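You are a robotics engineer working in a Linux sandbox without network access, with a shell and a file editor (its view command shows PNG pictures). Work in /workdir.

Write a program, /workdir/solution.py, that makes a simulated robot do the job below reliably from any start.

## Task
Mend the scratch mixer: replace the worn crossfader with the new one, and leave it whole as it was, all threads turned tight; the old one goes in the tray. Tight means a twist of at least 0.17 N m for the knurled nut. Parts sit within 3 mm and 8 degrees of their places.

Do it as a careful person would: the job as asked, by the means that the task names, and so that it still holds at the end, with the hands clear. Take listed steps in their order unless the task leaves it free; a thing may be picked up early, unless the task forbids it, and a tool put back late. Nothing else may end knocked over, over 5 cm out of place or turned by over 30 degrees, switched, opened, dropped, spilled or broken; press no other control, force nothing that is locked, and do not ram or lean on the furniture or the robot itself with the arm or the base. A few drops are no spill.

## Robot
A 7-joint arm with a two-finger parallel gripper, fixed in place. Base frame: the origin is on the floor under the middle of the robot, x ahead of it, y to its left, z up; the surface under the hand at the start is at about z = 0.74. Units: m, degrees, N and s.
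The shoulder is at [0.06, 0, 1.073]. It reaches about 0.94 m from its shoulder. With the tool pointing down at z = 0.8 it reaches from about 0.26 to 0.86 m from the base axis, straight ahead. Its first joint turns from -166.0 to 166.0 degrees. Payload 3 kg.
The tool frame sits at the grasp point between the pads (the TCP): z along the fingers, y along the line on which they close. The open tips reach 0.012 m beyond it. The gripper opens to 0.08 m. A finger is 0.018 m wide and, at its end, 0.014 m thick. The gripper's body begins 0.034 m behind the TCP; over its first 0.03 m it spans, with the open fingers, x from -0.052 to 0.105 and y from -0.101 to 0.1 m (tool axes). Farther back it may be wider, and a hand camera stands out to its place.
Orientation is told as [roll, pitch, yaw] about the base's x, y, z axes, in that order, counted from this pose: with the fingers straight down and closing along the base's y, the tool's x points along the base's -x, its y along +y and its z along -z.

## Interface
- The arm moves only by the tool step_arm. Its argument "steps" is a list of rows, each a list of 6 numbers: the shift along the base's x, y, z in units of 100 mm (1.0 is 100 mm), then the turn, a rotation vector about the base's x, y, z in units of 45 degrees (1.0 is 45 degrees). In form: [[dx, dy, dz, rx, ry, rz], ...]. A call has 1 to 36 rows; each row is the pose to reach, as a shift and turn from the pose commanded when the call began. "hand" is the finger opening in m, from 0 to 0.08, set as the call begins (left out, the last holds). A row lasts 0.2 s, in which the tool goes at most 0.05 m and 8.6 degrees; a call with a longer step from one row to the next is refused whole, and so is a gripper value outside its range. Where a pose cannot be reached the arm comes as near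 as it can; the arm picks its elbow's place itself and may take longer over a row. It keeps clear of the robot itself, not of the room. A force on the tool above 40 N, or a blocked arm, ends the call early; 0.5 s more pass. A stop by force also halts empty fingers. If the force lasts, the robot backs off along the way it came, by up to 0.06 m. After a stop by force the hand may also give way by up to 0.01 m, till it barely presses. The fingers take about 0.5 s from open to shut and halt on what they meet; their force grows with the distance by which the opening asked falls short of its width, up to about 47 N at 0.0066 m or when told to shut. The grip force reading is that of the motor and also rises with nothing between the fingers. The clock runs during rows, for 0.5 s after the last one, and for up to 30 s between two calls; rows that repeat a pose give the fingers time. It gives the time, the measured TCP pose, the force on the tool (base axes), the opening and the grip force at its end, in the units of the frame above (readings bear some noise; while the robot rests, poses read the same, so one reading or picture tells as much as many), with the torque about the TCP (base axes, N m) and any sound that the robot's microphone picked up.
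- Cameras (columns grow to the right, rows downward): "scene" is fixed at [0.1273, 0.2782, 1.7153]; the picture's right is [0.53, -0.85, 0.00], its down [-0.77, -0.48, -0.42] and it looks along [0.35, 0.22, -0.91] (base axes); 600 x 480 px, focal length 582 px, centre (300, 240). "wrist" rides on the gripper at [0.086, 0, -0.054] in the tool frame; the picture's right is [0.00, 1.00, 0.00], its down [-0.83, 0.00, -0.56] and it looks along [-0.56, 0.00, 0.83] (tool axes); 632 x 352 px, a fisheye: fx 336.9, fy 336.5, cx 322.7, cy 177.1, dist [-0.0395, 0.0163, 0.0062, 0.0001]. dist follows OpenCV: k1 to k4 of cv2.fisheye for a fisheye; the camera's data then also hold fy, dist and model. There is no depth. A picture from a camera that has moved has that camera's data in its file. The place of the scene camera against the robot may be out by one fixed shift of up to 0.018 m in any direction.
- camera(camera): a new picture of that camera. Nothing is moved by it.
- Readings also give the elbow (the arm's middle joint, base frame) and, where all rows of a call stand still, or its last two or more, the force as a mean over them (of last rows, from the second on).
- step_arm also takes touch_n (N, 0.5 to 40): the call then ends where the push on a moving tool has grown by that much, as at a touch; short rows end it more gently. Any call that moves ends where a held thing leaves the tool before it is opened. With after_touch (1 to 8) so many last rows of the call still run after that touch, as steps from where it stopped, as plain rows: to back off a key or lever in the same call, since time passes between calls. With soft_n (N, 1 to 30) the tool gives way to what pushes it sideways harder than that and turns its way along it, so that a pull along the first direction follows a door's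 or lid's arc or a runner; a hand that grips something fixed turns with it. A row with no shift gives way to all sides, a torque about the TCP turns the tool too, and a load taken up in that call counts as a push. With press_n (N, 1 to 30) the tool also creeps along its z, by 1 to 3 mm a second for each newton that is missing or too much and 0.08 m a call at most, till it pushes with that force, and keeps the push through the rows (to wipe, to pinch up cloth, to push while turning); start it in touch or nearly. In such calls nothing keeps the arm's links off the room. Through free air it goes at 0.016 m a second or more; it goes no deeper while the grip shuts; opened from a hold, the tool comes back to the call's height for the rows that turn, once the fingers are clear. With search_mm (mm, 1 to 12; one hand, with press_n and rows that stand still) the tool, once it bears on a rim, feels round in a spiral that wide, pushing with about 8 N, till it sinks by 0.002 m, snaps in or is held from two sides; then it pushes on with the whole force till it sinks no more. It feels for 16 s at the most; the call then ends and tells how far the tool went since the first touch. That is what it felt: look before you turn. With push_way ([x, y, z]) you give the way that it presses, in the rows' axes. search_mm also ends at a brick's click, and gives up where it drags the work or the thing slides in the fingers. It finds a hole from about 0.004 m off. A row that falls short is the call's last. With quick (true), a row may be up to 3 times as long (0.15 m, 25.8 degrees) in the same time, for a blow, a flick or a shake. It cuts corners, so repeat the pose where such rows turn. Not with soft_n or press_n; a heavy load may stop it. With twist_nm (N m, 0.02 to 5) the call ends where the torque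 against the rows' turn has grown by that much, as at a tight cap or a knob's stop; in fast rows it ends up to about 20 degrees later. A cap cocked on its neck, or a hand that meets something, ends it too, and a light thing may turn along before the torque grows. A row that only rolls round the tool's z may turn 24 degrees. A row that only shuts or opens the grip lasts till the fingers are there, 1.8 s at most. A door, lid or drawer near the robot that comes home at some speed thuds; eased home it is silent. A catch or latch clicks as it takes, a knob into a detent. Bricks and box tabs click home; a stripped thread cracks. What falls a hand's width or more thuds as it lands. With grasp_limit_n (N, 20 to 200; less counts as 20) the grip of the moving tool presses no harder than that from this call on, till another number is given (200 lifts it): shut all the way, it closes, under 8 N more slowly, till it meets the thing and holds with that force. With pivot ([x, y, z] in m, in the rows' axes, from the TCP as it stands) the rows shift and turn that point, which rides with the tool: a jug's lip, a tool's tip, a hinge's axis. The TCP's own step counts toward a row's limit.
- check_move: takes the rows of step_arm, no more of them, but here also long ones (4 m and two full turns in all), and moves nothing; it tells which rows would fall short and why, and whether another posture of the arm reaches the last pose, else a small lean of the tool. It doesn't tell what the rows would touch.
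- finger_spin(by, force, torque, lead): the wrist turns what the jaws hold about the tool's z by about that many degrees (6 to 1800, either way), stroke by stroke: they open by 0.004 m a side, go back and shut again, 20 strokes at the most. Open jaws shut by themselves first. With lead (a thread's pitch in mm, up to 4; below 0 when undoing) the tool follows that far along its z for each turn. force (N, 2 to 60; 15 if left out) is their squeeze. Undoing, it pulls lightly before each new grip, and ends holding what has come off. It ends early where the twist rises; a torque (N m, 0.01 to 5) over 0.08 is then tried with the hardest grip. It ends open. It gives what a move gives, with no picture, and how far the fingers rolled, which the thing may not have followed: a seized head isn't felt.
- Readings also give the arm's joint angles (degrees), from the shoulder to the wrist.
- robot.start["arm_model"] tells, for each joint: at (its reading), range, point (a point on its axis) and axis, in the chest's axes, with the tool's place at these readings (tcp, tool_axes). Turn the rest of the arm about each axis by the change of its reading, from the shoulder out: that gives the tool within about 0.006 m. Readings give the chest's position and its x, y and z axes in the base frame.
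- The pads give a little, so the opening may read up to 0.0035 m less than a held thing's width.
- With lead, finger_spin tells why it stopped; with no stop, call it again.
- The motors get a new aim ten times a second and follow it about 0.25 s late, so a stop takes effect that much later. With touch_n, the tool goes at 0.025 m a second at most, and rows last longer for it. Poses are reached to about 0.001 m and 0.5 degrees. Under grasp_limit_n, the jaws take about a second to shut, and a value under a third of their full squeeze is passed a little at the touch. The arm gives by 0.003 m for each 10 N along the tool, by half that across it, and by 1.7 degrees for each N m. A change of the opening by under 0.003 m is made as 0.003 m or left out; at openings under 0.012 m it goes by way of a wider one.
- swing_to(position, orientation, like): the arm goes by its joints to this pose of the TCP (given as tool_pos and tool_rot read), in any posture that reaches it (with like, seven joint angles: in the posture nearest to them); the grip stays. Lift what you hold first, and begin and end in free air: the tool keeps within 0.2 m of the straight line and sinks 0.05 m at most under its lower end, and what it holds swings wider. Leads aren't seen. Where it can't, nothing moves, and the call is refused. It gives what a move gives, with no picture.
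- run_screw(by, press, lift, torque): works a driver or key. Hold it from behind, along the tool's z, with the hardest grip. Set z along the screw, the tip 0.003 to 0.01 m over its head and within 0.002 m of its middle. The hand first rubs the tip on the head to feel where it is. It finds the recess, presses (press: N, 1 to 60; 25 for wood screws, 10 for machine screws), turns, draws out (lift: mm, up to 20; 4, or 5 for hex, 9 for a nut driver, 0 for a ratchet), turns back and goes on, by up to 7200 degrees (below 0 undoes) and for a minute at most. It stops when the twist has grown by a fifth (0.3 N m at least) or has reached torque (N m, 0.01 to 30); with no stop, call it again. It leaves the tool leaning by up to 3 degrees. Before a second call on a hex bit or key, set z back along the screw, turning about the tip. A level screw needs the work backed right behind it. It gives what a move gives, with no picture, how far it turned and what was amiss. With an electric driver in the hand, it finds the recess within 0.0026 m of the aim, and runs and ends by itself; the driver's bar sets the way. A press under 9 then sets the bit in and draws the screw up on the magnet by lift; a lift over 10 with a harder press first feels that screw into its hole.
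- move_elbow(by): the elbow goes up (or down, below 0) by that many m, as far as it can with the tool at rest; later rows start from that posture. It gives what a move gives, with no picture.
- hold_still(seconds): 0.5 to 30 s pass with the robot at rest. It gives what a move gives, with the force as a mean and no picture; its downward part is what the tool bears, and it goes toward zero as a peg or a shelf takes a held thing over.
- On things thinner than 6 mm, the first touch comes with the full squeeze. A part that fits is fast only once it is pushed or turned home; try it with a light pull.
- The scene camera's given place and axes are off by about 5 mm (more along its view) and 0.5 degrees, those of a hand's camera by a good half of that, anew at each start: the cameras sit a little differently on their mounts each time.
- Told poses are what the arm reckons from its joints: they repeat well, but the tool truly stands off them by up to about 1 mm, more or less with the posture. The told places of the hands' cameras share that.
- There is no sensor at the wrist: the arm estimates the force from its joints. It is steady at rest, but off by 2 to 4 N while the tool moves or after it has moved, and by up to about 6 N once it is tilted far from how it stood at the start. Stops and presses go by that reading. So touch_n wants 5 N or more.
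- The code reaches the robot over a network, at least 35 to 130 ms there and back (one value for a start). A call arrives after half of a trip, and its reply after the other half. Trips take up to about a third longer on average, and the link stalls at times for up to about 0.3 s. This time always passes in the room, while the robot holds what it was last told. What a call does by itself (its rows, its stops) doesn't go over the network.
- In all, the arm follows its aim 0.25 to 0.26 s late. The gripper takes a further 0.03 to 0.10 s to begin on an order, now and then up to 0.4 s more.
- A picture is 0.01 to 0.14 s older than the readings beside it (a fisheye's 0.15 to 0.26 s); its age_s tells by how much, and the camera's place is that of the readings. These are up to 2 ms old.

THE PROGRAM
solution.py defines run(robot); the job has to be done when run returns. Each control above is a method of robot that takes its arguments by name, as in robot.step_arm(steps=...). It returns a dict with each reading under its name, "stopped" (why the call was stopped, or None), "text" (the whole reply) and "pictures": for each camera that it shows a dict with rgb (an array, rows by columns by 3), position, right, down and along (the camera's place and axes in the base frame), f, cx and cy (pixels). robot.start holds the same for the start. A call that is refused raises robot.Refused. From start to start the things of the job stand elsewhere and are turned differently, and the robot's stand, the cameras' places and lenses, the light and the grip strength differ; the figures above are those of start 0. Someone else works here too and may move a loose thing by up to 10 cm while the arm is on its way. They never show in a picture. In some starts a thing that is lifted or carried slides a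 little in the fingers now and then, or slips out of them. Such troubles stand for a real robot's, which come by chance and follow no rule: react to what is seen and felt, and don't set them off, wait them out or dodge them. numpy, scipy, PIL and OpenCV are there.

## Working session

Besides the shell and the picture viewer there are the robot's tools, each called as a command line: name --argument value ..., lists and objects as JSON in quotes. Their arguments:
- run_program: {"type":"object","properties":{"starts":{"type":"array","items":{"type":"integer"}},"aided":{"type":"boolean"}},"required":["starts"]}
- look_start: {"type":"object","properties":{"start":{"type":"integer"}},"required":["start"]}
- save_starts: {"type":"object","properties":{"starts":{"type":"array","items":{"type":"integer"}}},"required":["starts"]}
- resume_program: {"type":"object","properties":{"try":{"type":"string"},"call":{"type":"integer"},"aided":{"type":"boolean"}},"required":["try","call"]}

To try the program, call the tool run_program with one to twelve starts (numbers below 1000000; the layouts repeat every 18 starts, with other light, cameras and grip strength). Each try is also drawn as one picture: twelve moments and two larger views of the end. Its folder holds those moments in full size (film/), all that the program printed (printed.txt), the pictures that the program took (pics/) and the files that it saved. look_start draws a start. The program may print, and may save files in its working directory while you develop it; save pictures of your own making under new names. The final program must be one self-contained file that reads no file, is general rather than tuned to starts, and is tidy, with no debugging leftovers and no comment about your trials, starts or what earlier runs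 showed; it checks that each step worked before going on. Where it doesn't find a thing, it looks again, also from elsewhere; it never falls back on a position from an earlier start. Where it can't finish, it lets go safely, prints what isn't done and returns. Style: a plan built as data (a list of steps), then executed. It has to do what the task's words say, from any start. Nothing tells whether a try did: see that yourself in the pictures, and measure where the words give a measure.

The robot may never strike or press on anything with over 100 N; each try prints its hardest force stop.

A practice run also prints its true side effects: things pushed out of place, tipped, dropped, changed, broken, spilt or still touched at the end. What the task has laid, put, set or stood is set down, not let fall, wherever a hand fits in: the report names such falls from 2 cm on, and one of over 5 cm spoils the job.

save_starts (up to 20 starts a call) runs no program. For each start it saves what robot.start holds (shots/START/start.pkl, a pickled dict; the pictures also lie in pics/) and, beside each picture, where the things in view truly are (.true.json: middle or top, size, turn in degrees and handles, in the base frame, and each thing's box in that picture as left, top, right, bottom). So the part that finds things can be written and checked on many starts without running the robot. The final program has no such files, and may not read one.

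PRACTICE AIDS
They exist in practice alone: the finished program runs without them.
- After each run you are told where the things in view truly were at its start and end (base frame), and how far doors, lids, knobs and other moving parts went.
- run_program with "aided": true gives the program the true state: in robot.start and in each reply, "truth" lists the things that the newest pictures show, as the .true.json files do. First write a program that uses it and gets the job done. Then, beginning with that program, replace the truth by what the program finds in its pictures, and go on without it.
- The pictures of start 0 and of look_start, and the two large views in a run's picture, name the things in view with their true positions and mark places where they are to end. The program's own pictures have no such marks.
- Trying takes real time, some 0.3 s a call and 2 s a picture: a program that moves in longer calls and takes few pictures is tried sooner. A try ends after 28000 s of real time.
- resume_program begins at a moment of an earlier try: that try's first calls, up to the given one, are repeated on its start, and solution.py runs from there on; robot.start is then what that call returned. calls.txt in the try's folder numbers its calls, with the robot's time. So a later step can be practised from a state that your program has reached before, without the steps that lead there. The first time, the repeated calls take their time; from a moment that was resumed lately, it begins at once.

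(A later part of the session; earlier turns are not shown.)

```bash
cd /workdir && cat src/f_parts.py src/h_hand.py
```

```text
# ------------------------------------------------------------------ the things of the job

UPRIGHT, LEANING, ON_SIDE, ON_TOP = np.eye(4), turn(x=47), turn(x=90), turn(x=180)
ON_END, ON_STAND = ON_SIDE @ turn(z=90), shift(z=0.005)
HALF_TURN, FULL_TURN = range(0, 180, 20), range(0, 360, 20)

# A grip: the tool's pose in the part's frame, the part's width, the opening before, the force,
# the tilt in which the part is put down with it, a cost that ranks it among the others,
# and, where the part may turn as the fingers shut, how much wider it may prove to be.
Grip = namedtuple("Grip", "frame width opening force down cost play", defaults=[0.0])
# A rest: a tilt, the turns in which it looks unlike, the grips from above that move the part,
# and the leaning grip that tips it toward standing upright.
Rest = namedtuple("Rest", "tilt yaws grips tipping")
# A fit: the part's pose on the mixer, how far above that it first meets it, and its push.
Fit = namedtuple("Fit", "seat entry push")


def grip_on(down, y, z, yaw, width, lean=0, force=25):
    """A grip, given in millimetres from the origin of the part as it is put down."""
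    frame = inverse(down) @ tool_at((0, y / 1000, z / 1000), yaw, lean)
    return Grip(frame, width / 1000, min(width + 21, 80) / 1000, force, down, 0.003 * width)


def second_best(grip, cost=1.5, **changes):
    return grip._replace(cost=grip.cost + cost, **changes)


def off_middle(grips, by):
    """The grips moved toward either end of the part."""
    return [second_best(grip, frame=shift(x / 1000) @ grip.frame)
            for grip in grips for x in (-by, by)]


def variants(grip):
    """A grip from above and, for a part that is hemmed in, narrow, shallow and leaning forms."""
    narrow = second_best(grip, opening=min(grip.opening, grip.width + grip.play + 0.01))
    forms = [grip, narrow, second_best(narrow, frame=grip.frame @ shift(z=-0.006))]
    for way in -1, 1:
        for aside, cost in (0.002, BUMP), (0.006, BUMP + 1.5):
            lean = shift(-aside * way, 0, 0.003) @ turn(y=30 * way) @ shift(z=-0.006)
            forms.append(second_best(narrow, cost, frame=grip.frame @ lean,
                                     play=max(grip.play, 0.001)))
    return forms


def both_ways(down, y, z, yaw, width):
    return [grip_on(down, y, z, yaw + half, width) for half in (0, 180)]


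def any_way(down, y, z):
    """Grips from all sides on a nut or a cap that lies at a wall; it turns as the fingers shut."""
    return [second_best(grip_on(down, y, z, yaw, 14), 2.5, opening=0.04, play=0.014)
            for yaw in range(0, 360, 15)]


def fader_rests():
    tipping = grip_on(UPRIGHT, 6, 11, -90, 73.5, lean=-38)
    by_edges = off_middle(both_ways(LEANING, -5, 9, 0, 24), 19)
    across = [grip._replace(opening=0.04) for grip in both_ways(ON_SIDE, -7, 15, 0, 13.5)]
    return [Rest(ON_STAND, HALF_TURN, [grip_on(UPRIGHT, 0, 14, 180, 21.5, force=45)], None),
            Rest(LEANING, FULL_TURN, by_edges + both_ways(LEANING, -5, 9, 90, 73.5), tipping),
            Rest(ON_SIDE, FULL_TURN, across + both_ways(ON_SIDE, -7, 8, 90, 73.5), tipping)]


def nut_rests():
    return [Rest(UPRIGHT, [0], [grip_on(UPRIGHT, 0, 16, 180, 24)], None),
            Rest(LEANING, FULL_TURN, both_ways(LEANING, -7, 11, 90, 24) + any_way(LEANING, -6, 9),
                 grip_on(UPRIGHT, 0, 16, -90, 24, lean=-15)),
            Rest(ON_SIDE, FULL_TURN, both_ways(ON_SIDE, -10, 3, 90, 24) + any_way(ON_SIDE, -9, 3),
                 grip_on(UPRIGHT, 6.5, 17.5, -90, 24, lean=-34)),
            Rest(ON_TOP, [0], both_ways(ON_TOP, 0, 0, 90, 24),
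                 grip_on(ON_SIDE, 3.5, 5.5, -90, 24, lean=-34))]


def cap_rests():
    upright = [grip_on(UPRIGHT, 0, 14, 90, 14.7, force=35),
               second_best(grip_on(UPRIGHT, 0, 14, 180, 23.5))]
    return [Rest(UPRIGHT, HALF_TURN, upright + any_way(UPRIGHT, 0, 14), None),
            Rest(ON_SIDE, FULL_TURN, both_ways(ON_SIDE, -6, 5, 90, 14.7) + any_way(ON_SIDE, -7, 5),
                 grip_on(UPRIGHT, 6.5, 17.5, -90, 14.7, lean=-34)),
            Rest(ON_END, FULL_TURN, both_ways(ON_END, -8, 7, 90, 23.5) + any_way(ON_END, -8, 7),
                 grip_on(turn(z=90), 11, 17.5, -90, 23.5, lean=-34))]


def cover_rests():
    """It may be canted on something else. One that has rolled over is righted by way of its end."""
    def lying(tilt, yaws, grips, tipping=None):
        return Rest(tilt, yaws, grips + off_middle(grips, 40), tipping)

    canted = [lying(turn(x=25 * side), HALF_TURN,
                    both_ways(turn(x=25 * side), -3.8 * side, 12, 0, 42)) for side in (-1, 1)]
    return [lying(UPRIGHT, HALF_TURN, [grip_on(UPRIGHT, 0, 15, 180, 39.5)]), *canted,
            lying(ON_TOP, HALF_TURN, [grip_on(ON_TOP, 0, -3, 180, 39.5)],
                  grip_on(ON_END, 0, 50, -90, 39.5, lean=-45, force=45)),
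            lying(ON_SIDE, FULL_TURN, both_ways(ON_SIDE, -9, 12, 0, 17.5),
                  grip_on(shift(0.009) @ turn(y=-90), 10, 52, -90, 17.5, lean=-45, force=45)),
            Rest(ON_END, FULL_TURN, both_ways(ON_END, -9, 53, 90, 39.5),
                 grip_on(turn(z=90), 50, 18, 90, 39.5, lean=45, force=45))]


class Part:
    """A thing, the ways in which it can rest (upright first), and what is known of it.

    It is seated on the mixer, or held (hold is its pose in the tool frame), or loose at pose.
    A close look has to score more than sure to count as a sight of it. Misses are the places
    where the hand has reached for it in vain; jams count the vain tries to place it in one grip.
    """

    def __init__(self, name, shape, colour, rests, fit=None, seated=True, sure=0.53):
        self.name, self.shape, self.colour, self.rests = name, shape, colour, rests
        self.fit, self.seated, self.sure = fit, seated, sure
        self.top_grip = rests[0].grips[0] if fit else None
        self.pose = self.hold = self.grip = None
        self.misses, self.jams = [], 0

    def placed(self):
        return self.shape.at(self.pose)

    def is_nut(self):
        return self.name.endswith("nut")

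    def needs_stand(self):
        return self.name == "new fader"

    def misses_at(self, pose):
        return sum(apart(place_of(pose), place) < 0.015 for place in self.misses)

    def may_be_at(self, pose):
        """After two misses, whatever is seen at a place is taken for something else."""
        return self.misses_at(pose) < 2

    def rest_like(self, pose):
        return max(self.rests, key=lambda rest: rest.tilt[2, :3] @ pose[2, :3])

    def upright(self):
        return self.pose[2, 2] > 0.9

    def held_well(self):
        """Tells whether it sits in the fingers as it has to for going onto the mixer."""
        slide = self.hold @ self.top_grip.frame
        return (self.grip is self.top_grip and np.linalg.norm(place_of(slide)) < 0.006
                and angle_between(slide[:3, 2], UP) < 8 and self.jams < 3)


def make_parts():
    fader_fit = Fit(shift(z=MIXER_TOP), 0.010, 26)
    parts = [
        Part("cap", draw_cap(), "grey", cap_rests(), Fit(shift(z=0.075), 0.010, 15)),
        Part("cover", draw_cover(), "red", cover_rests(), Fit(shift(z=MIXER_TOP), 0.028, 8)),
        Part("worn fader", draw_fader("rust", "any"), "rust", fader_rests(), fader_fit, sure=0.42),
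        Part("new fader", draw_fader("steel", "board"), "grey", fader_rests(), fader_fit,
             seated=False),
        Part("tray", draw_tray(), "yellow", [Rest(UPRIGHT, HALF_TURN, [], None)],
             seated=False, sure=0.3),
        Part("holder", draw_holder(), "wood", [Rest(UPRIGHT, HALF_TURN, [], None)], seated=False),
    ]
    parts += [Part(f"{side} nut", draw_nut(), "grey", nut_rests(),
                   Fit(shift(x, 0, COVER_TOP), 0.010, 6))
              for side, x in (("left", -0.051), ("right", 0.051))]
    return {part.name: part for part in parts}


# ------------------------------------------------------------------ handling

HOVER = 0.055
ON_NUT = shift(z=NUT_HEIGHT)


def grasp(shop, part, grip):
    """Come down on a part and shut the fingers on it."""
    arm, tool = shop.arm, part.pose @ grip.frame
    arm.travel(raised(tool, 0.035 if part.seated else HOVER), hand=grip.opening)
    if arm.feel(tool) and arm.pose[2, 3] > tool[2, 3] + 0.005:
        shop.note_snag()
        raise Setback(f"the fingers met something on their way to the {part.name}")
    arm.fingers(0, grip.force)
    if not -0.003 < arm.gap - grip.width < grip.play + 0.003:
        raise Setback(f"the fingers missed the {part.name}")
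    x, _, z = place_of(inverse(arm.pose) @ tool)
    part.grip, part.hold, part.jams = grip, shift(x, 0, z) @ inverse(grip.frame), 0


def let_go(shop):
    part = shop.arm.unload()
    shop.arm.fingers(part.grip.opening)


def draw_up(shop, part, height, force):
    """Lift a gripped part by a height; one that resists with this force is left where it is."""
    arm, start = shop.arm, shop.arm.aim
    arm.load, seated, part.seated = part, part.seated, False
    if arm.feel(raised(start, height), force):
        arm.follow([start])
        let_go(shop)
        part.seated = seated
        raise Setback(f"the {part.name} is held fast")


def take(shop, part, grips, limit):
    """Lift a loose part with the handiest of the grips; tells whether one was handy enough."""
    arm = shop.arm
    level = abs(part.rest_like(part.pose).tilt[2, 2]) > 0.99
    spins = range(0, 360, 20 if part.is_nut() else 180) if level else [0]
    choices = [(spin, grip) for spin in spins for grip in grips]
    tools = [part.pose @ turn(z=spin) @ grip.frame for spin, grip in choices]
    costs = shop.awkwardness(tools, [grip.opening for _, grip in choices], part)
    costs += [grip.cost + 3 * (spin == 180 and not part.is_nut()) for spin, grip in choices]
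    index = shop.first_in_reach(tools, costs, limit)
    if index is None:
        arm.shunned += tools
        return False
    spin, grip = choices[index]
    part.pose = part.pose @ turn(z=spin)
    arm.travel(raised(tools[index], HOVER), hand=grip.opening)
    there = shop.lies_still(part)
    # A part that was found again where it had been missed may just be hidden from this side.
    found_again = part.misses_at(part.pose) > 0
    part.misses.append(place_of(part.pose))
    if not (there or found_again):
        raise Setback(f"the {part.name} is no longer where it was")
    grasp(shop, part, grip)
    if not (shop.see_hold(part, shop.look()) or found_again):
        raise Setback(f"the {part.name} is not rightly between the fingers")
    draw_up(shop, part, 0.009, 15)
    part.misses.clear()
    arm.rise(HOVER - 0.009)
    return True


def apron(part, pose):
    """Points on the table under and closely around a part."""
    corners = part.shape.at(pose).corners
    middle = corners.mean(0)
    outward = unit((corners - middle) * [1, 1, 0])
    hull = cv2.convexHull(np.float32((corners + 0.015 * outward)[:, :2].copy()))[:, 0]
    grid = middle[:2] + 0.012 * (np.argwhere(np.ones((17, 17))) - 8)
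    grid = grid[[cv2.pointPolygonTest(hull, tuple(point), False) >= 0 for point in grid]]
    return np.c_[grid, np.full(len(grid), TABLE_Z)]


def free_spot(shop, later=None):
    """The handiest pose for the load on the table; later is a grip that has to have room there."""
    part = shop.arm.load
    tilts = [(part.grip.down, range(0, 360, 15))]
    rests = np.array(resting_poses(part.shape, tilts, (0, 0), TABLE_Z))
    around = apply(part.hold @ inverse(rests[0]), apron(part, rests[0]))
    places, margins = shop.bench.places()
    radii, way = radius_of(places), apart(places, place_of(shop.mixer))
    costs = 0.7 * way + 25 * np.maximum(0.07 + np.abs(part.shape.corners).max() - margins, 0)
    usable = (radii > 0.4) & (radii < 0.76) & (way < 0.6) & (costs < 1.5)
    poses = np.array([shift(*place) @ rests for place in places[usable]]).reshape(-1, 4, 4)
    tools = poses @ inverse(part.hold)
    costs = np.repeat(costs[usable], len(rests))
    costs += shop.awkwardness(tools, part.grip.opening, more=around)
    if later is not None:
        tools = poses @ later.frame
        costs += shop.awkwardness(tools, later.opening)
    return poses[shop.first_in_reach(tools, costs)]


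def spot_on_nut(shop, nuts):
    """The best of the nuts as a stand for the fader in the hand, and the fader's pose on it."""
    part, choices, costs = shop.arm.load, [], []
    for nut in nuts:
        poses = np.array([shift(*place_of(nut.pose)) @ turn(z=yaw) @ ON_NUT
                          for yaw in range(0, 360, 10)])
        choices += [(nut, pose) for pose in poses]
        costs += list(shop.awkwardness(poses @ inverse(part.hold), part.grip.opening, nut)
                      + shop.arm.strain(poses @ part.top_grip.frame))
    return choices[shop.first_in_reach([pose @ inverse(part.hold) for _, pose in choices], costs)]


def spot_in_tray(shop):
    """The load's pose in the tray; for a far tray the hand leans outward."""
    part, tray = shop.arm.load, shop.parts["tray"]
    sideways = heading(bearing(place_of(tray.pose)) + 90)
    choices = [(x, y, lean, yaw) for x in (-0.02, -0.01, 0, 0.01, 0.02) for y in (-0.015, 0, 0.015)
               for lean in (0, 6, 12, 18) for yaw in range(0, 360, 15)]
    tools = np.array([shift(*apply(tray.pose, (x, y, 0))) @ turn(*-lean * sideways)
                      @ tool_at((0, 0, 0), yaw) for x, y, lean, yaw in choices])
    tips = underside(part.grip.opening)
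    points = carried(tools, np.vstack([part.shape.at(part.hold).corners, tips[tips[:, 2] > -0.01]]))
    tools[:, 2, 3] += TABLE_Z + TRAY_FLOOR - points[..., 2].min(1)
    extent = abs(apply(inverse(tray.pose), points)[..., :2]).max(1)
    costs = (shop.awkwardness(tools, part.grip.opening, tray) + np.abs(choices) @ [4, 6, 0.03, 0]
             + 200 * np.maximum(extent - [0.055, 0.040], 0).sum(1))
    return tools[shop.first_in_reach(tools, costs)] @ part.hold


def set_down(shop, pose, on_table=True):
    """Lower the load till it bears, let go and draw back.

    Every vain try casts more doubt on how it is held, and leaves more to the sense of touch.
    """
    arm, part = shop.arm, shop.arm.load
    view = shop.look(raised(pose @ inverse(part.hold), HOVER))
    ground, doubt = apron(part, pose), min(0.006 * part.jams, 0.024)
    covered = (view.sample(view.match("table"), view.project(ground)[None]) < 0.15).mean()
    if covered < 0.15 * max(1, part.jams) or not on_table:
        tool = pose @ inverse(part.hold)
        arm.travel(raised(tool, 0.025 + doubt))
        arm.feel(raised(tool, -0.009 - doubt))
    height = (arm.pose @ part.hold)[2, 3] - pose[2, 3]
    if not -0.004 - doubt < height <= 0.006 + doubt:
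        part.jams += 1
        if height > 0 and on_table:
            shop.bench.block(ground)
        raise Setback(f"the {part.name} does not come to rest where it is meant to")
    let_go(shop)
    part.pose = raised(part.pose, -height)
    arm.rise(HOVER)


def park(shop):
    """Put the load by, with room for what comes next, and see how it stands there.

    The new fader would topple on its pins, so a nut serves as its stand.
    """
    part, fader = shop.arm.load, shop.parts["new fader"]
    if part.needs_stand() and part.grip.down is UPRIGHT and shop.stands():
        nut, _ = spot_on_nut(shop, shop.stands())
        shop.locate(nut)
        if not nut.upright():
            raise Setback(f"the {nut.name} is no use as a stand")
        set_down(shop, spot_on_nut(shop, [nut])[1], on_table=False)
    else:
        later = part.rest_like(part.grip.down).tipping or part.top_grip
        if part.is_nut() and later is part.top_grip and not (fader.seated or fader.upright()):
            later = fader.rests[-1].tipping
            later = later._replace(frame=ON_NUT @ turn(z=-90) @ later.frame)
        set_down(shop, free_spot(shop, later))
    if not shop.shows(shop.look(), part):
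        shop.locate(part)
```

```bash
cd /workdir && cat src/i_job.py
```

```text
# ------------------------------------------------------------------ work on the mixer

STROKE = 125  # a stroke of the wrist goes this far to either side of its middle
STROKES = 10  # enough for the length of a stud's thread
PITCH, THREAD = 0.0008, 0.005  # of the studs, and how far a nut travels on them
NUT_FREE, NUT_LIGHT, NUT_FIRM = 0.033, 0.022, 0.016  # openings of the fingers
TIGHT = 0.3  # N m; well over what the task asks, as the arm's sense of twist is rough


def twirl(shop, nut, way, squeeze, strokes):
    """Turn the nut between the fingers stroke by stroke: way 1 undoes it, way -1 does it up."""
    arm, lowest = shop.arm, (shop.seat_of(nut) @ nut.top_grip.frame)[2, 3]
    for _ in range(strokes):
        arm.roll(-way * STROKE, NUT_FREE)
        level = np.clip(arm.aim[2, 3] + way * PITCH * STROKE / 180, lowest, lowest + THREAD)
        arm.roll(way * STROKE, squeeze, level - arm.aim[2, 3])
    arm.roll(0, NUT_FREE)


def unseat(shop, part):
    """Take a part off the mixer."""
    arm = shop.arm
    if not shop.on_seat(part):
        raise Setback(f"the {part.name} is not on its seat")
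    grasp(shop, part, part.top_grip)
    if part.is_nut():
        twirl(shop, part, 1, NUT_FIRM, STROKES)
        arm.fingers(0, part.grip.force)
    draw_up(shop, part, part.fit.entry + 0.008, part.fit.push + 5)


def insert(shop, part):
    """Bring the load down on its seat, feel it in and push it home."""
    arm = shop.arm
    shop.over_seat(part)
    if not part.held_well():
        raise Setback(f"the {part.name} has slid in the fingers")
    tool = shop.seat_of(part) @ inverse(part.hold)
    thread = THREAD if part.is_nut() else 0.0

    def height():
        return arm.pose[2, 3] - tool[2, 3] - thread

    arm.travel(raised(tool, part.fit.entry + 0.008))
    arm.feel(raised(tool, -0.005))
    if height() > 0.002:
        arm.press(part.fit.push, search_mm=3)
    if height() > 0.003 and "heard: snap" not in arm.text:
        part.jams += 1
        raise Setback(f"the {part.name} does not go onto its seat")
    if not part.is_nut():
        arm.press(part.fit.push)


def run_down(shop, nut):
    """Spin the nut in the fingers down its thread with a light grip."""
    shop.arm.roll(-STROKE, NUT_LIGHT)
    shop.arm.unload()
    nut.seated = True
    twirl(shop, nut, -1, NUT_LIGHT, STROKES - 1)


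def tighten(shop, nut):
    """Turn a nut that is down with a firm grip, then feel that it takes the twist."""
    arm = shop.arm
    nut.pose = shop.seat_of(nut)
    grasp(shop, nut, nut.top_grip)
    for strokes in 3, 1, 1, 1, 1, 1:
        twirl(shop, nut, -1, NUT_FIRM, strokes)
        if arm.takes_twist(TIGHT):
            arm.fingers(nut.top_grip.opening)
            return
    raise Setback(f"the {nut.name} does not get tight")


def check_seat(shop, part):
    shop.arm.rise(0.03)
    if shop.standoff(part, shop.over_seat(part)) > 0.002:
        view = shop.look(shop.mixer @ tool_at((0, 0, 0.13), 100))
        shop.track_mixer(view)
        if shop.standoff(part, view) > 0.002:
            raise Setback(f"the {part.name} is not home")


# ------------------------------------------------------------------ the steps of the job

def survey(shop):
    wide = shop.map_bench(shop.calibrate([shop.find_mixer()]))[:2]

    def sighted(part):
        return [sighting for view in wide
                for sighting in shop.sightings(part, view, place_of(shop.mixer), 0.45)]

    holder = shop.parts["holder"]
    if shop.shows(wide[0], holder, sighted(holder)):
        shop.bench.forget(holder.placed())
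    for part in shop.parts["tray"], shop.parts["new fader"]:
        part.pose = max(sighted(part), key=score_of, default=(0, None))[1]
        shop.locate(part)
        shop.bench.forget(part.placed())
    shop.bench.note_strangers()


def pick_up(shop, part, leeway=1.0):
    """Get a part into the hand from wherever it is.

    One that lies is taken so as to tip it, unless that is more awkward than the leeway.
    """
    if shop.arm.load is part:
        return
    if not part.seated:
        shop.locate(part)
    shop.allow_headroom()
    if part.seated:
        unseat(shop, part)
        return
    rest = part.rest_like(part.pose)
    if rest.tipping and take(shop, part, [rest.tipping], leeway):
        return
    if not take(shop, part, [form for grip in rest.grips for form in variants(grip)], 9 * BUMP):
        part.misses.append(place_of(part.pose))
        raise Setback(f"the hand has no room at the {part.name}")


def set_aside(shop, part):
    for leeway in 1.0, 2.5, BUMP, 2 * BUMP:
        if part.needs_stand() and shop.arm.load is not part and not shop.stands():
            set_aside(shop, shop.parts["right nut"])
        pick_up(shop, part, leeway)
        park(shop)
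        if part.upright():
            return
    raise Setback(f"the {part.name} does not stay upright")


def scrap(shop, part):
    if not (part.seated or shop.arm.load) and shop.in_tray(part):
        return
    pick_up(shop, part, leeway=0)
    shop.locate(shop.parts["tray"])
    set_down(shop, spot_in_tray(shop), on_table=False)
    if not shop.in_tray(part):
        raise Setback(f"the {part.name} is not in the tray")


def fit(shop, part):
    pick_up(shop, part)
    if not part.held_well():
        set_aside(shop, part)
        pick_up(shop, part)
    insert(shop, part)
    if part.is_nut():
        run_down(shop, part)
        check_seat(shop, part)
        tighten(shop, part)
    else:
        let_go(shop)
        part.seated = True
    check_seat(shop, part)


def stand_clear(shop):
    shop.arm.travel(overview(bearing(place_of(shop.mixer))))


PLAN = [
    ("find the mixer, the tray and the new fader", survey),
    ("pull off the cap", set_aside, "cap"),
    ("undo the right nut", set_aside, "right nut"),
    ("stand the new fader up", set_aside, "new fader"),
    ("undo the left nut", set_aside, "left nut"),
    ("lift off the cover", set_aside, "cover"),
    ("put the worn fader in the tray", scrap, "worn fader"),
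    ("plug in the new fader", fit, "new fader"),
    ("put the cover back", fit, "cover"),
    ("do the left nut up tight", fit, "left nut"),
    ("do the right nut up tight", fit, "right nut"),
    ("push the cap on", fit, "cap"),
    ("take the hand away", stand_clear),
]
ATTEMPTS = 14


def withdraw(arm):
    """Get up from the work; fingers that carry nothing let go first."""
    if not arm.load and arm.gap < 0.077:
        arm.fingers(min(arm.gap + 0.016, 0.08))
    arm.rise(max(arm.cruise - arm.aim[2, 3], 0.005))


def attempt(shop, title, action, *names):
    """Carry out one step, beginning afresh after a setback; tells whether it is done."""
    for count in range(ATTEMPTS):
        try:
            if count:
                withdraw(shop.arm)
            action(shop, *[shop.parts[name] for name in names])
            return True
        except (Setback, shop.arm.robot.Refused) as trouble:
            print(f"{title}: {trouble}")
    return False


def give_up(shop):
    withdraw(shop.arm)
    if shop.arm.load:
        set_down(shop, free_spot(shop))
        withdraw(shop.arm)


def run(robot):
    shop = Workshop(robot)
    for index, step in enumerate(PLAN):
        if not attempt(shop, *step):
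            attempt(shop, "let go", give_up)
            print("Not done:", "; ".join(title for title, *_ in PLAN[index:]))
            return
    print("Done: the new fader is in, the mixer is whole and the worn fader is in the tray.")
```

```bash
cd /workdir && cat src/g_shop.py
```

```text
# ------------------------------------------------------------------ knowing where things are

# Tool places and yaws in the mixer's frame from which the hand camera's mounting is worked out.
CLOSE_UPS = [((0.07, -0.02, 0.15), 45), ((0.0, 0.0, 0.125), 90),
             ((-0.07, -0.02, 0.15), 135), ((0.0, 0.0, 0.13), 180)]
NEAREST, FARTHEST = 0.3, 0.95  # the distances from the robot between which things are sought
WIDEST = 75  # farther to the side than this, a drawn-in arm winds itself up
EXPECTED, UNLIKELY = 0.07, -0.1  # added to the score of a pose that is as expected, or askew


def overview(azimuth, from_behind=False):
    azimuth = np.clip(azimuth, -WIDEST, WIDEST)
    radius, yaw = (0.6, azimuth + 140) if from_behind else (0.39, azimuth)
    return tool_at(radius * heading(azimuth) + (TABLE_Z + 0.35) * UP, yaw)


class Workshop:
    """The arm, the mixer, the parts and the room around them."""

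    def __init__(self, robot):
        self.arm = Arm(robot)
        self.casing, self.parts = draw_mixer(), make_parts()
        self.trim, self.ahead = np.eye(4), bearing(place_of(self.arm.pose))
        self.mixer = self.bench = self.snag = None

    def look(self, tool=None, wide_open=False, **options):
        """A view from the hand camera, from this pose if one is given."""
        if wide_open and not self.arm.load:
            options["hand"] = 0.08
        if tool is not None:
            self.arm.travel(tool, **options)
        view = View(self.arm.picture("wrist"), self.trim,
                    draw_fingers(self.arm.gap).at(self.arm.pose))
        part = self.arm.load
        if part is None:
            return view
        self.see_hold(part, view)
        return view.behind(part.shape.at(self.arm.pose @ part.hold))

    def see_hold(self, part, view):
        """Note how a part now sits in the fingers; tells whether it is seen there.

        One that may have turned as the fingers shut is taken on trust, and put down as picked up.
        """
        tool = self.arm.pose
        if part.grip.play:
            return True

        def fitted(x, z, pitch, leeway=1.0):
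            return edge_fit([view], part.shape, tool @ shift(x, 0, z) @ turn(y=pitch) @ part.hold,
                            leeway * np.array([0.004, 0.0007, 0.004, 1, 6, 1]), axes=tool[:3, :3])

        best = max((fitted(0, z, 0) for z in (0, 0.004)), key=support_of)
        if support_of(best) < 0.6:
            best = max((fitted(x, z, pitch) for x in (-0.006, 0, 0.006)
                        for z in (-0.004, 0.003, 0.01) for pitch in (-15, 0, 15)), key=support_of)
        seen, support = inverse(tool) @ best[0], support_of(best)
        moved = np.linalg.norm(place_of(seen) - place_of(part.hold)) > 0.0015 \
            or np.linalg.norm(turn_between(part.hold, seen)) > 3
        if moved and support > max(0.5, support_of(fitted(0, 0, 0, 0.03)) + 0.04):
            part.hold = seen
        return support > 0.5

    def assembly(self, without=None):
        seated = [part for part in self.parts.values() if part.seated and part is not without]
        return Shape.join(self.casing, *[part.shape.at(part.fit.seat) for part in seated])

    def loose(self, without=None):
        return [part for part in self.parts.values() if part.pose is not None
                and not part.seated and part not in (without, self.arm.load)]

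    def stands(self):
        return [part for part in self.loose() if part.is_nut() and part.upright()]

    def allow_headroom(self):
        """While the cover is being righted, it stands tall or hangs far below the hand."""
        cover = self.parts["cover"]
        self.arm.cruise = CRUISE_Z + (0.0 if cover.seated or cover.upright() else 0.1)

    def seat_of(self, part):
        return self.mixer @ part.fit.seat

    def find_mixer(self):
        """Pick the mixer out in a wide view, and make sure of it from above.

        The camera may sit off its told place, so the mixer need not seem to stand on the table.
        """
        shape = self.assembly()
        for side in (None, 0, -40, 40, -80):
            view = View(self.arm.picture("scene")) if side is None \
                else self.look(overview(self.ahead + side))
            found = hunt(view, shape, [(UPRIGHT, range(0, 360, 15))], "black", TABLE_Z,
                         0.4 * heading(self.ahead), 0.7)
            score, pose = max(found, key=score_of, default=(0, None))
            if score > 0.35:
                view = self.look(pose @ tool_at((0, -0.04, 0.25), 90))
                if score_of(recognise(view, shape, [pose], 0.04, ASKEW)) > 0.4:
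                    self.mixer = recognise(view, shape, [pose], 0.04)[1]
                    return view
        raise Setback("the mixer is not to be found")

    def track_mixer(self, view):
        """Note where the mixer stands now. If it fits badly, it has moved or has a part on it."""
        pose, support, _ = edge_fit([view], self.assembly(), self.mixer, (0.003, 0.003, 0, 0, 0, 1))
        if support < 0.45:
            pose = self.mixer
            self.find_mixer()
            if apart(apply(pose, WALL_FEET), apply(self.mixer, WALL_FEET)).max() > 0.005:
                raise Setback("the mixer was not where it had been")
        self.mixer = pose

    def calibrate(self, views):
        views = views + [self.look(self.mixer @ tool_at(*close_up)) for close_up in CLOSE_UPS]
        mixer, support, trim = edge_fit(views, self.assembly(), self.mixer, FLAT,
                                        (8, 6, 4, 3, 2, 1, 0.7, 0.7), trim=np.eye(4))
        if support < 0.55:
            raise Setback("the views of the mixer do not agree")
        self.mixer, self.trim = mixer, trim
        return views

    def map_bench(self, views):
        """Map what stands on the table; the things of the job are kept apart from the map."""
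        ahead = bearing(place_of(self.mixer))
        wide = [self.look(overview(ahead + side)) for side in (25, -10, -45)]
        wide += [self.look(overview(ahead + side, True)) for side in (-45, -20, 10)]
        self.bench = Bench(wide + views, 0.4 * heading(ahead))
        for shape in self.things():
            self.bench.forget(shape)
        return wide

    def things(self, without=None):
        """The mixer with what is on it, then the loose parts."""
        return [self.assembly(without).at(self.mixer), *map(Part.placed, self.loose(without))]

    def grounds_at(self, part, places):
        """The colour of what a part would rest on at each place; empty where it cannot be."""
        cover = self.parts["cover"]
        grounds = np.where(self.bench.table & ~self.bench.strangers, "table", "").astype("U6")
        for other in self.loose(without=part):
            if not other.fit:
                grounds[self.bench.patch(other.placed().corners)] = other.colour
        grounds[self.bench.patch(apply(self.mixer, self.casing.corners))] = "black"
        if cover.seated:
            grounds[self.bench.patch(apply(self.seat_of(cover), cover.shape.corners))] = "red"
        return grounds[tuple(np.moveaxis(self.bench.cells(places), -1, 0))]

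    def ground_under(self, part, pose):
        return str(self.grounds_at(part, apply(pose, part.shape.middle())))

    def in_search_of(self, part, view):
        return view.among(Shape.join(*self.things(without=part)), apply(self.mixer, SHADE))

    def behind_mixer(self, eye, places):
        """The share of the places that the mixer hides from an eye."""
        met, _ = self.casing.at(self.mixer).cast(eye, unit(places - eye))
        return np.mean(met < np.linalg.norm(places - eye, axis=1) - 0.02)

    def is_of_mixer(self, part, view, place):
        """Tells whether a view toward a place meets the mixer first, or a lookalike on it."""
        on_top = view.on_level(view.project(place), TABLE_Z + MIXER_TOP + 0.008)
        return self.behind_mixer(view.eye, place[None]) > 0 or (
            part.colour == "grey" and apart(on_top, apply(self.mixer, LOOKALIKES)).min() < 0.022)

    def could_be(self, part, pose, view):
        """Tells whether what a view shows at a pose is not known to be something else."""
        alike = [other for other in self.loose(part)
                 if other.colour == part.colour and not (other.is_nut() and part.needs_stand())]
        taken = [other.pose for other in alike]
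        taken += [self.seat_of(other) for other in self.parts.values() if other.seated
                  and not (part.fit and other.fit.seat[0, 3] == part.fit.seat[0, 3])]
        middle = apply(pose, part.shape.middle())
        sight = unit([middle - view.eye])
        return (part.may_be_at(pose) and all(apart(middle, place_of(p)) > 0.012 for p in taken)
                and all(np.isinf(other.placed().cast(view.eye, sight)[0]) for other in alike)
                and not self.is_of_mixer(part, view, middle))

    def sightings(self, part, view, near, reach):
        """The scores and poses with which a view may show the part, the likeliest first."""
        view, found = self.in_search_of(part, view), []
        for ground, level in GROUNDS.items():
            hunted = hunt(view, part.shape, part.rests, part.colour, TABLE_Z + level, near, reach,
                          lambda places: self.grounds_at(part, places) == ground)
            found += [(score, pose) for score, pose in hunted
                      if score > 0.4 * part.sure and self.could_be(part, pose, view)
                      and self.ground_under(part, pose) == ground]
        return sorted(found, key=score_of, reverse=True)

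    def shows(self, view, part, others=()):
        """Tells whether the part is about where it was, or as otherwise sighted; notes where."""
        found = list(others)
        if part.pose is not None:
            score, pose = recognise(self.in_search_of(part, view), part.shape, [part.pose], 0.015)
            found.append((score + EXPECTED, pose))
        found = [(score, pose) for score, pose in found
                 if score > part.sure and part.may_be_at(pose)]
        if not found:
            return False
        pose = max(found, key=score_of)[1]
        if part.pose is not None and abs(pose[2, 2]) > 0.9:
            back = bearing((inverse(pose) @ part.pose)[:3, 0])
            pose = pose @ turn(z=back if part.is_nut() else back - wrap(back, 180))
        part.pose = pose
        return True

    def lies_still(self, part):
        """Tells whether a part is in sight from here, and at one place in two pictures running."""
        for _ in range(2):
            before = place_of(part.pose)
            if not self.shows(self.look(), part):
                return False
            if apart(before, place_of(part.pose)) < 0.003:
                return True
        return False

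    def look_at(self, place, level, sides=(0, 45, -45, 90, -90, 135)):
        """A view of a place from the handiest pose at this level, else from where the hand is."""
        outward, back = heading(bearing(place)), 0.45 * (level - CRUISE_Z)
        tools = [tool_at([*(place - back * heading(yaw) + out * outward)[:2], level], yaw)
                 for out in (0, -0.06, 0.04, -0.12) for yaw in bearing(place) + np.array(sides)]
        around = place + np.c_[circle(0.02, sides=8), np.zeros(8)]
        costs = self.awkwardness(tools, 0.08) + 0.01 * np.arange(len(tools))
        costs += [3 * self.behind_mixer(apply(tool, CAMERA), around) ** 0.5 for tool in tools]
        index = self.first_in_reach(tools, costs, 3 * BUMP)
        return self.look(None if index is None else tools[index], wide_open=True)

    def confirm(self, part, pose):
        """Look closely for a part at a pose or right beside it; in doubt, from a second side."""
        place = apply(pose, part.shape.middle())
        for _ in range(2 if NEAREST < radius_of(place) < FARTHEST else 0):
            view = self.look_at(place, self.arm.cruise)
            found = self.sightings(part, view, place, 0.05)
            for _, guess in found[:2] + [(0, pose)] if part.fit else []:
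                score, askew = propped(self.in_search_of(part, view), part.shape, guess)
                if self.could_be(part, askew, view):
                    found.append((score + UNLIKELY, askew))
            if self.shows(view, part, found):
                return True
            if all(score < 0.8 * part.sure for score, _ in found):
                break
            self.arm.shunned.append(self.arm.aim)
        return False

    def searches(self, part):
        """Views around a part's last place, along the mixer's walls and over the whole bench.

        Each comes with the place and the reach of a search in it.
        """
        if part.pose is not None:
            near = place_of(part.pose)
            for sides in (0, 30, -30), (90, 120, -90):
                yield self.look_at(near, TABLE_Z + 0.2, sides), near, 0.2
            for foot in sorted(apply(self.mixer, WALL_FEET), key=lambda foot: apart(foot, near)):
                yield self.look_at(foot, TABLE_Z + 0.2), foot, 0.16
        for azimuth in bearing(place_of(self.mixer)) + np.array([-10, 25, 55, -45, -75]):
            yield self.look(overview(azimuth), wide_open=True), 0.6 * heading(azimuth), 0.4

    def locate(self, part):
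        """Find a loose part: where it was, then around there, then all over the bench."""
        if part.pose is not None:
            if part.fit and apart(place_of(part.pose), place_of(self.seat_of(part))) < 0.03:
                part.pose = self.seat_of(part)
                if self.on_seat(part):
                    return
            if self.confirm(part, part.pose):
                return
        tried = []
        for search in self.searches(part):
            for _, pose in self.sightings(part, *search)[:2]:
                if all(apart(place_of(pose), place) > 0.02 for place in tried):
                    tried.append(place_of(pose))
                    if self.confirm(part, pose):
                        return
        part.misses.clear()
        raise Setback(f"the {part.name} is not to be found")

    def in_tray(self, part):
        """See whether the tray's floor shows a good patch of the part's colour."""
        tray = self.parts["tray"]
        view = self.look_at(place_of(tray.pose), CRUISE_Z)
        floor = np.broadcast_arrays(np.linspace(-58, 58, 30)[:, None], np.linspace(-43, 43, 22), 12)
        pixels = view.project(apply(tray.pose, np.stack(floor, -1) / 1000))
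        return ((view.sample(view.match(part.colour), pixels) > 0.5).mean() > 0.06
                and (view.sample(view.match(tray.colour), pixels) > 0.5).mean() > 0.3)

    def over_seat(self, part):
        """Look at the mixer from above a part's seat, and note where it stands now."""
        tool = at_least(raised(self.seat_of(part) @ part.top_grip.frame, 0.04), CRUISE_Z)
        view = self.look(tool, wide_open=True)
        self.track_mixer(view)
        return view

    def standoff(self, part, view):
        """How far a part stands above its seat; a lot if it is not seen there."""
        seat = self.seat_of(part)
        view = view.behind(self.assembly(part).at(self.mixer))
        tries = [edge_fit([view], part.shape, raised(seat, height), (5e-4, 5e-4, 0.004, 0, 0, 0))
                 for height in np.arange(0, part.fit.entry + 0.002, 0.004)]
        pose, support, _ = max(tries, key=support_of)
        return pose[2, 3] - seat[2, 3] if support > 0.5 else np.inf

    def on_seat(self, part):
        """See whether a part is on its seat, home or not."""
        height = self.standoff(part, self.over_seat(part))
        part.seated = height < 0.04
        if part.seated or part.pose is None:
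            part.pose = raised(self.seat_of(part), height if 0.002 < height < 0.04 else 0)
        return part.seated

    def note_snag(self):
        """Fingers that are stopped twice at one place have found something that the map lacks."""
        place = place_of(self.arm.pose)
        self.arm.shunned.append(self.arm.pose)
        if self.snag is not None and apart(self.snag, place) < 0.01:
            points = apply(self.arm.pose, underside(self.arm.gap))
            self.bench.block(points[points[:, 2] < TABLE_Z + 0.03])
        self.snag = place

    def awkwardness(self, tools, opening, without=None, more=np.zeros((0, 3))):
        """For each tool pose, a cost for crowding and strain; more points may ride along."""
        tools = np.asarray(tools)
        points = np.concatenate([hand_points(tools, opening), carried(tools, more)], axis=1)
        mixer, *things = self.things(without)
        leeway = (abs(apply(inverse(self.mixer), points) - MIXER_MIDDLE) - WALLS).max(-1).min(-1)
        scraping = np.clip(4 - 1000 * leeway, 0, 10)
        return self.bench.crowding(points, mixer, things) + scraping + self.arm.strain(tools)

    def first_in_reach(self, tools, costs, limit=np.inf):
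        """Which of the tool poses in reach costs least; None if none keeps to a given limit."""
        for index in np.argsort(costs)[:25]:
            if costs[index] < limit and self.arm.can_reach(tools[index]):
                return index
        if limit == np.inf:
            raise Setback("no pose is in reach")
        return None
```

```bash
cd /workdir && ls runs/070_start1037/pics | tr '\n' ' ' | head -c 3000; cat /tmp/sh.py; python3 /tmp/sh.py 070_start1037 91 96 99 103 109 112 113 121 124
```

```text
000_scene.json 000_scene.png 000_wrist.json 000_wrist.png 001_scene.json 001_scene.png 003_wrist.json 003_wrist.png 006_wrist.json 006_wrist.png 008_wrist.json 008_wrist.png 010_wrist.json 010_wrist.png 012_wrist.json 012_wrist.png 017_wrist.json 017_wrist.png 019_wrist.json 019_wrist.png 022_wrist.json 022_wrist.png 029_wrist.json 029_wrist.png 032_wrist.json 032_wrist.png 034_wrist.json 034_wrist.png 038_wrist.json 038_wrist.png 042_wrist.json 042_wrist.png 045_wrist.json 045_wrist.png 054_wrist.json 054_wrist.png 060_wrist.json 060_wrist.png 062_wrist.json 062_wrist.png 103_wrist.json 103_wrist.png 108_wrist.json 108_wrist.png 112_wrist.json 112_wrist.png 115_wrist.json 115_wrist.png 120_wrist.json 120_wrist.png 124_wrist.json 124_wrist.png 129_wrist.json 129_wrist.png 135_wrist.json 135_wrist.png 138_wrist.json 138_wrist.png 139_wrist.json 139_wrist.png 148_wrist.json 148_wrist.png 152_wrist.json 152_wrist.png 155_wrist.json 155_wrist.png 158_wrist.json 158_wrist.png 162_wrist.json 162_wrist.png 165_wrist.json 165_wrist.png 168_wrist.json 168_wrist.png 172_wrist.json 172_wrist.png 175_wrist.json 175_wrist.png 179_wrist.json 179_wrist.png 182_wrist.json 182_wrist.png 185_wrist.json 185_wrist.png 189_wrist.json 189_wrist.png 191_wrist.json 191_wrist.png 194_wrist.json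 194_wrist.png 196_wrist.json 196_wrist.png 200_wrist.json 200_wrist.png 203_wrist.json 203_wrist.png 205_wrist.json 205_wrist.png 210_wrist.json 210_wrist.png 212_wrist.json 212_wrist.png 216_wrist.json 216_wrist.png 219_wrist.json 219_wrist.png 220_wrist.json 220_wrist.png 229_wrist.json 229_wrist.png 232_wrist.json 232_wrist.png 237_wrist.json 237_wrist.png 243_wrist.json 243_wrist.png 246_wrist.json 246_wrist.png 249_wrist.json 249_wrist.png 253_wrist.json 253_wrist.png 256_wrist.json 256_wrist.png 259_wrist.json 259_wrist.png 262_wrist.json 262_wrist.png 265_wrist.json 265_wrist.png 269_wrist.json 269_wrist.png 272_wrist.json 272_wrist.png 275_wrist.json 275_wrist.png 278_wrist.json 278_wrist.png 280_wrist.json 280_wrist.png 284_wrist.json 284_wrist.png 286_wrist.json 286_wrist.png 289_wrist.json 289_wrist.png 292_wrist.json 292_wrist.png 295_wrist.json 295_wrist.png 297_wrist.json 297_wrist.png 299_wrist.json 299_wrist.png 302_wrist.json 302_wrist.png 306_wrist.json 306_wrist.png 309_wrist.json 309_wrist.png 310_wrist.json 310_wrist.png 319_wrist.json 319_wrist.png 322_wrist.json 322_wrist.png 323_wrist.json 323_wrist.png 332_wrist.json 332_wrist.png 335_wrist.json 335_wrist.png 338_wrist.json 338_wrist.png 341_wrist.json 341_wrist.png 344_wrist.json 344_wrist.png 347_wrist.json 347_wrist.png 350_wrist.json 350_wrist.png 354_wrist.json 354_wrist.png 357_wrist.json 357_wrist.png 360_wrist.json 360_wrist.png 363_wrist.json 363_wrist.png 366_wrist.json 366_wrist.png 369_wrist.json 369_wrist.png 373_wrist.json 373_wrist.png 375_wrist.json 375_wrist.png 378_wrist.json 378_wrist.png 380_wrist.json 380_wrist.png 383_wrist.json 383_wrist.png 386_wrist.json 386_wrist.png 389_wrist.jsoimport sys; exec(open('/workdir/dev/t.py').read())
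run=sys.argv[1]; ns=sys.argv[2:]
ims=[cv2.resize(cv2.convertScaleAbs(cv2.imread(f'/workdir/runs/{run}/pics/{int(n):03d}_wrist.png'),alpha=1.4),None,fx=.8,fy=.8,interpolation=cv2.INTER_AREA) for n in ns]
sheet(ims,3,labels=ns)[ WARN:0@0.344] global loadsave.cpp:275 findDecoder imread_('/workdir/runs/070_start1037/pics/091_wrist.png'): can't open/read file: check file path/integrity
Traceback (most recent call last):
  File "/tmp/sh.py", line 3, in <module>
    ims=[cv2.resize(cv2.convertScaleAbs(cv2.imread(f'/workdir/runs/{run}/pics/{int(n):03d}_wrist.png'),alpha=1.4),None,fx=.8,fy=.8,interpolation=cv2.INTER_AREA) for n in ns]
         ~~~~~~~~~~^^^^^^^^^^^^^^^^^^^^^^^^^^^^^^^^^^^^^^^^^^^^^^^^^^^^^^^^^^^^^^^^^^^^^^^^^^^^^^^^^^^^^^^^^^^^^^^^^^^^^^^^^^^^^^^^^^^^^^^^^^^^^^^^^^^^^^^^^^^^^
cv2.error: OpenCV(4.12.0) /io/opencv/modules/imgproc/src/resize.cpp:4208: error: (-215:Assertion failed) !ssize.empty() in function 'resize'
```

```bash
cd /workdir && python3 /tmp/sh.py 070_start1037 103 108 112 115 120 124 129 135 138 139 148 152; cat src/e_arm.py | sed -n 1,260p
```

```text
# ------------------------------------------------------------------ moving

DOWN = turn(y=180)
MIDDLE_YAW = 45  # the middle of the last joint's range, counted from the outward direction
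TWISTED, FLIPPED = 70, 110  # how far upper arm and forearm may wind before they are set anew
CRUISE_Z, SWING_Z = TABLE_Z + 0.125, TABLE_Z + 0.3
TOUCH = 7


class Setback(Exception):
    """Something did not work out; the step may work when it is begun afresh."""


def tool_at(place, yaw, lean=0.0):
    """A tool pose. A lean above 0 turns the camera upward, one below 0 toward the table."""
    return shift(*place) @ turn(z=yaw) @ DOWN @ turn(y=lean)


def wind_of(tool):
    """How far the last joint is from the middle of its range."""
    return wrap(bearing(tool[..., :3, 1]) - 90 - bearing(place_of(tool)) - MIDDLE_YAW)


def yaw_of(tool):
    """The tool's yaw as the last joint reaches it, not wrapped."""
    return bearing(place_of(tool)) + MIDDLE_YAW + wind_of(tool)


def path(start, goal, step, swing):
    """Poses from start to goal, about step and swing apart, bending round the robot's base."""
    first, change = yaw_of(start), yaw_of(goal) - yaw_of(start)
    tilted = turn(z=-first) @ start
    tilt = turn_between(tilted, turn(z=-first - change) @ goal)
    way = place_of(goal) - place_of(start)
    count = max(np.linalg.norm(way) / step, (abs(change) + np.linalg.norm(tilt)) / swing)
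    nearest, poses = min(0.38, radius_of(place_of(start)), radius_of(place_of(goal))), []
    for part in np.linspace(0, 1, int(count) + 2)[1:]:
        pose = turn(z=first + part * change) @ turn(*(part * tilt)) @ tilted
        pose[:3, 3] = place_of(start) + part * way
        pose[:2, 3] *= max(1.0, nearest / radius_of(place_of(pose)))
        poses.append(pose)
    return poses


def rows_for(start, poses):
    rows, before = [], np.zeros(3)
    for pose in poses:
        rotation = turn_between(start, pose)
        if np.linalg.norm(rotation - before) > 180:
            rotation -= 360 * unit(rotation)
        rows.append(np.r_[10 * (place_of(pose) - place_of(start)), rotation / 45].tolist())
        before = rotation
    return rows


class Arm:
    """The robot's controls in terms of tool poses.

    The aim is the pose last commanded; shunned are poses that have proved useless.
    The tool goes from place to place at the cruise level.
    """

    def __init__(self, robot):
        self.robot = robot
        self.shoulder = np.add(robot.start["chest position"], robot.start["arm_model"]["point"][1])
        self.load, self.shunned, self.cruise = None, [], CRUISE_Z
        self.note(robot.start)

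    def note(self, reply, aim=None):
        """Take in the readings, and notice if the load has gone."""
        roll, pitch, yaw = reply["tool_rot"]
        self.pose = shift(*reply["tool_pos"]) @ turn(z=yaw) @ turn(y=pitch) @ turn(x=roll) @ DOWN
        self.gap, self.text = reply["finger_gap"], reply["text"]
        self.reading = reply
        arrived = not reply["stopped"] and "out of reach" not in self.text
        self.aim = aim if arrived and aim is not None else self.pose
        if self.load and self.gap < self.load.grip.width - 0.004:
            raise Setback(f"the {self.unload().name} slipped out of the fingers")
        return arrived

    def unload(self):
        part, self.load = self.load, None
        part.pose = self.pose @ part.hold
        return part

    def follow(self, poses, **options):
        """Go through the poses; tells whether nothing cut the move short."""
        for first in range(0, len(poses), 36):
            batch = poses[first:first + 36]
            reply = self.robot.step_arm(steps=rows_for(self.aim, batch), **options)
            if not self.note(reply, batch[-1]):
                return False
        return True

    def route(self, goal, step, swing):
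        """The way to a pose over everything low, with a halt at each corner."""
        stops = [self.aim, at_least(self.aim, self.cruise), at_least(goal, self.cruise), goal]
        if apart(place_of(self.aim), place_of(goal)) < 0.015 \
                and np.linalg.norm(turn_between(self.aim, goal)) < 15:
            stops = [self.aim, goal]
        poses = []
        for start, end in zip(stops, stops[1:]):
            if not np.allclose(start, end):
                poses += path(start, end, step, swing) + [end]
        return poses or [goal]

    def strain(self, tools):
        """For each tool pose, a cost for being near the joints' ends or like a shunned pose."""
        places, wrists = place_of(tools), carried(tools, WRIST[None])[:, 0]
        outward = (tools[:, :2, 2] * unit(places[:, :2])).sum(1)
        bend = 80 * (radius_of(wrists) - 0.31) - np.degrees(np.arcsin(outward))
        wind = abs(wind_of(tools))
        excesses = [40 * (np.linalg.norm(wrists - self.shoulder, axis=1) - 0.77),
                    12 * (0.45 - radius_of(wrists)), -bend / 12, (wind - 135) / 30]
        shunned = sum((apart(places, place_of(pose)) < 0.03)
                      & ((tools[:, :3, :3] * pose[:3, :3]).sum((1, 2)) > 2.8)
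                      for pose in self.shunned)
        return np.maximum(excesses, 0).sum(0) + 0.5 * outward ** 2 + wind / 2000 + 2 * shunned

    def can_reach(self, goal):
        rows = rows_for(self.aim, self.route(goal, 0.15, 40))
        return "fall short" not in self.robot.check_move(steps=rows)["text"]

    def elbow_is_out(self):
        sideways = heading(bearing(apply(self.pose, WRIST) - self.shoulder) + 90)
        return abs((self.reading["elbow"] - self.shoulder) @ sideways) > 0.12

    def twisted(self):
        """The upper arm and the forearm can wind themselves round, till a joint is at its end."""
        first, _, third, _, fifth, *_ = self.reading["joint angles"]
        return (max(abs(first - bearing(place_of(self.pose))), abs(third)) > TWISTED
                or abs(fifth) > FLIPPED)

    def untwist(self):
        """Swing the arm into its plain posture, well above the table."""
        ahead = bearing(place_of(self.pose))
        if not self.rise(max(SWING_Z - self.aim[2, 3], 0.005)):
            from_shoulder = nudged(shift(*self.shoulder), [0, 0, 0, *25 * heading(ahead - 90)])
            self.follow(path(self.aim, from_shoulder @ shift(*-self.shoulder) @ self.aim, 0.03, 8))
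        self.follow(path(self.aim, tool_at(0.6 * heading(ahead) + SWING_Z * UP, ahead + MIDDLE_YAW),
                         0.03, 8))
        if self.pose[2, 3] > SWING_Z - 0.05:
            with contextlib.suppress(self.robot.Refused):
                self.note(self.robot.swing_to(
                    position=self.reading["tool_pos"], orientation=self.reading["tool_rot"],
                    like=[ahead, 10, 0, 115, 0, 55, -MIDDLE_YAW]))

    def head_for(self, goal, **options):
        step, swing = (0.03, 12) if self.load else (0.055, 18)
        arrived = self.follow(self.route(goal, step, swing), quick=True, **options)
        if self.reading["stopped"]:
            self.shunned.append(goal)
            raise Setback("the arm was stopped on its way")
        return arrived

    def travel(self, goal, **options):
        """Go to a pose in free air, and end there with the elbow up."""
        arrived = self.head_for(goal, **options)
        if self.elbow_is_out():
            self.note(self.robot.move_elbow(by=0.3))
            arrived = self.head_for(goal)
        if self.twisted() and (not arrived or angle_between(goal[:3, 2], -UP) < 10):
            self.untwist()
            arrived = self.head_for(goal)
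        if not arrived:
            self.shunned.append(goal)
            raise Setback("the arm did not get where it was sent")
        error = np.r_[place_of(self.pose) - place_of(goal), turn_between(goal, self.pose)]
        self.aim = nudged(goal, error / 2)

    def feel(self, goal, touch=TOUCH):
        """Go straight and slowly to a pose; tells whether something was met on the way."""
        start = self.aim
        if self.follow(path(start, goal, 0.003, 5), touch_n=touch):
            return False
        if "out of reach" in self.text:
            self.shunned.append(goal)
        elif "on the row's line" in self.text:
            way = unit(place_of(goal) - place_of(start))
            self.aim = shift(*way * (way @ (place_of(self.pose) - place_of(start)))) @ start
        return True

    def rise(self, by):
        goal = raised(self.aim, by)
        return self.follow(path(self.aim, goal, 0.015, 5) + [goal])

    def press(self, force, **options):
        rows = rows_for(self.aim, [self.aim] * 5)
        self.note(self.robot.step_arm(steps=rows, press_n=force, push_way=[0, 0, -1], **options))

    def fingers(self, opening, force=200):
        self.follow([self.aim], hand=opening, grasp_limit_n=force)

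    def roll(self, wind, opening, rise=0.0):
        """Set the fingers, then roll the tool to a wind."""
        goal = raised(spun(self.aim, wind - wind_of(self.aim)), rise)
        poses = [self.aim] + path(self.aim, goal, 0.01, 23.5)
        self.follow(poses, hand=opening, grasp_limit_n=200, quick=True)

    def takes_twist(self, torque):
        """Turn what is between the fingers slowly clockwise; tells whether it resists so much."""
        self.fingers(0)
        return not self.follow(path(self.aim, spun(self.aim, -45), 0.01, 3), twist_nm=torque)

    def picture(self, camera):
        return self.robot.camera(camera=camera)["pictures"][camera]
```

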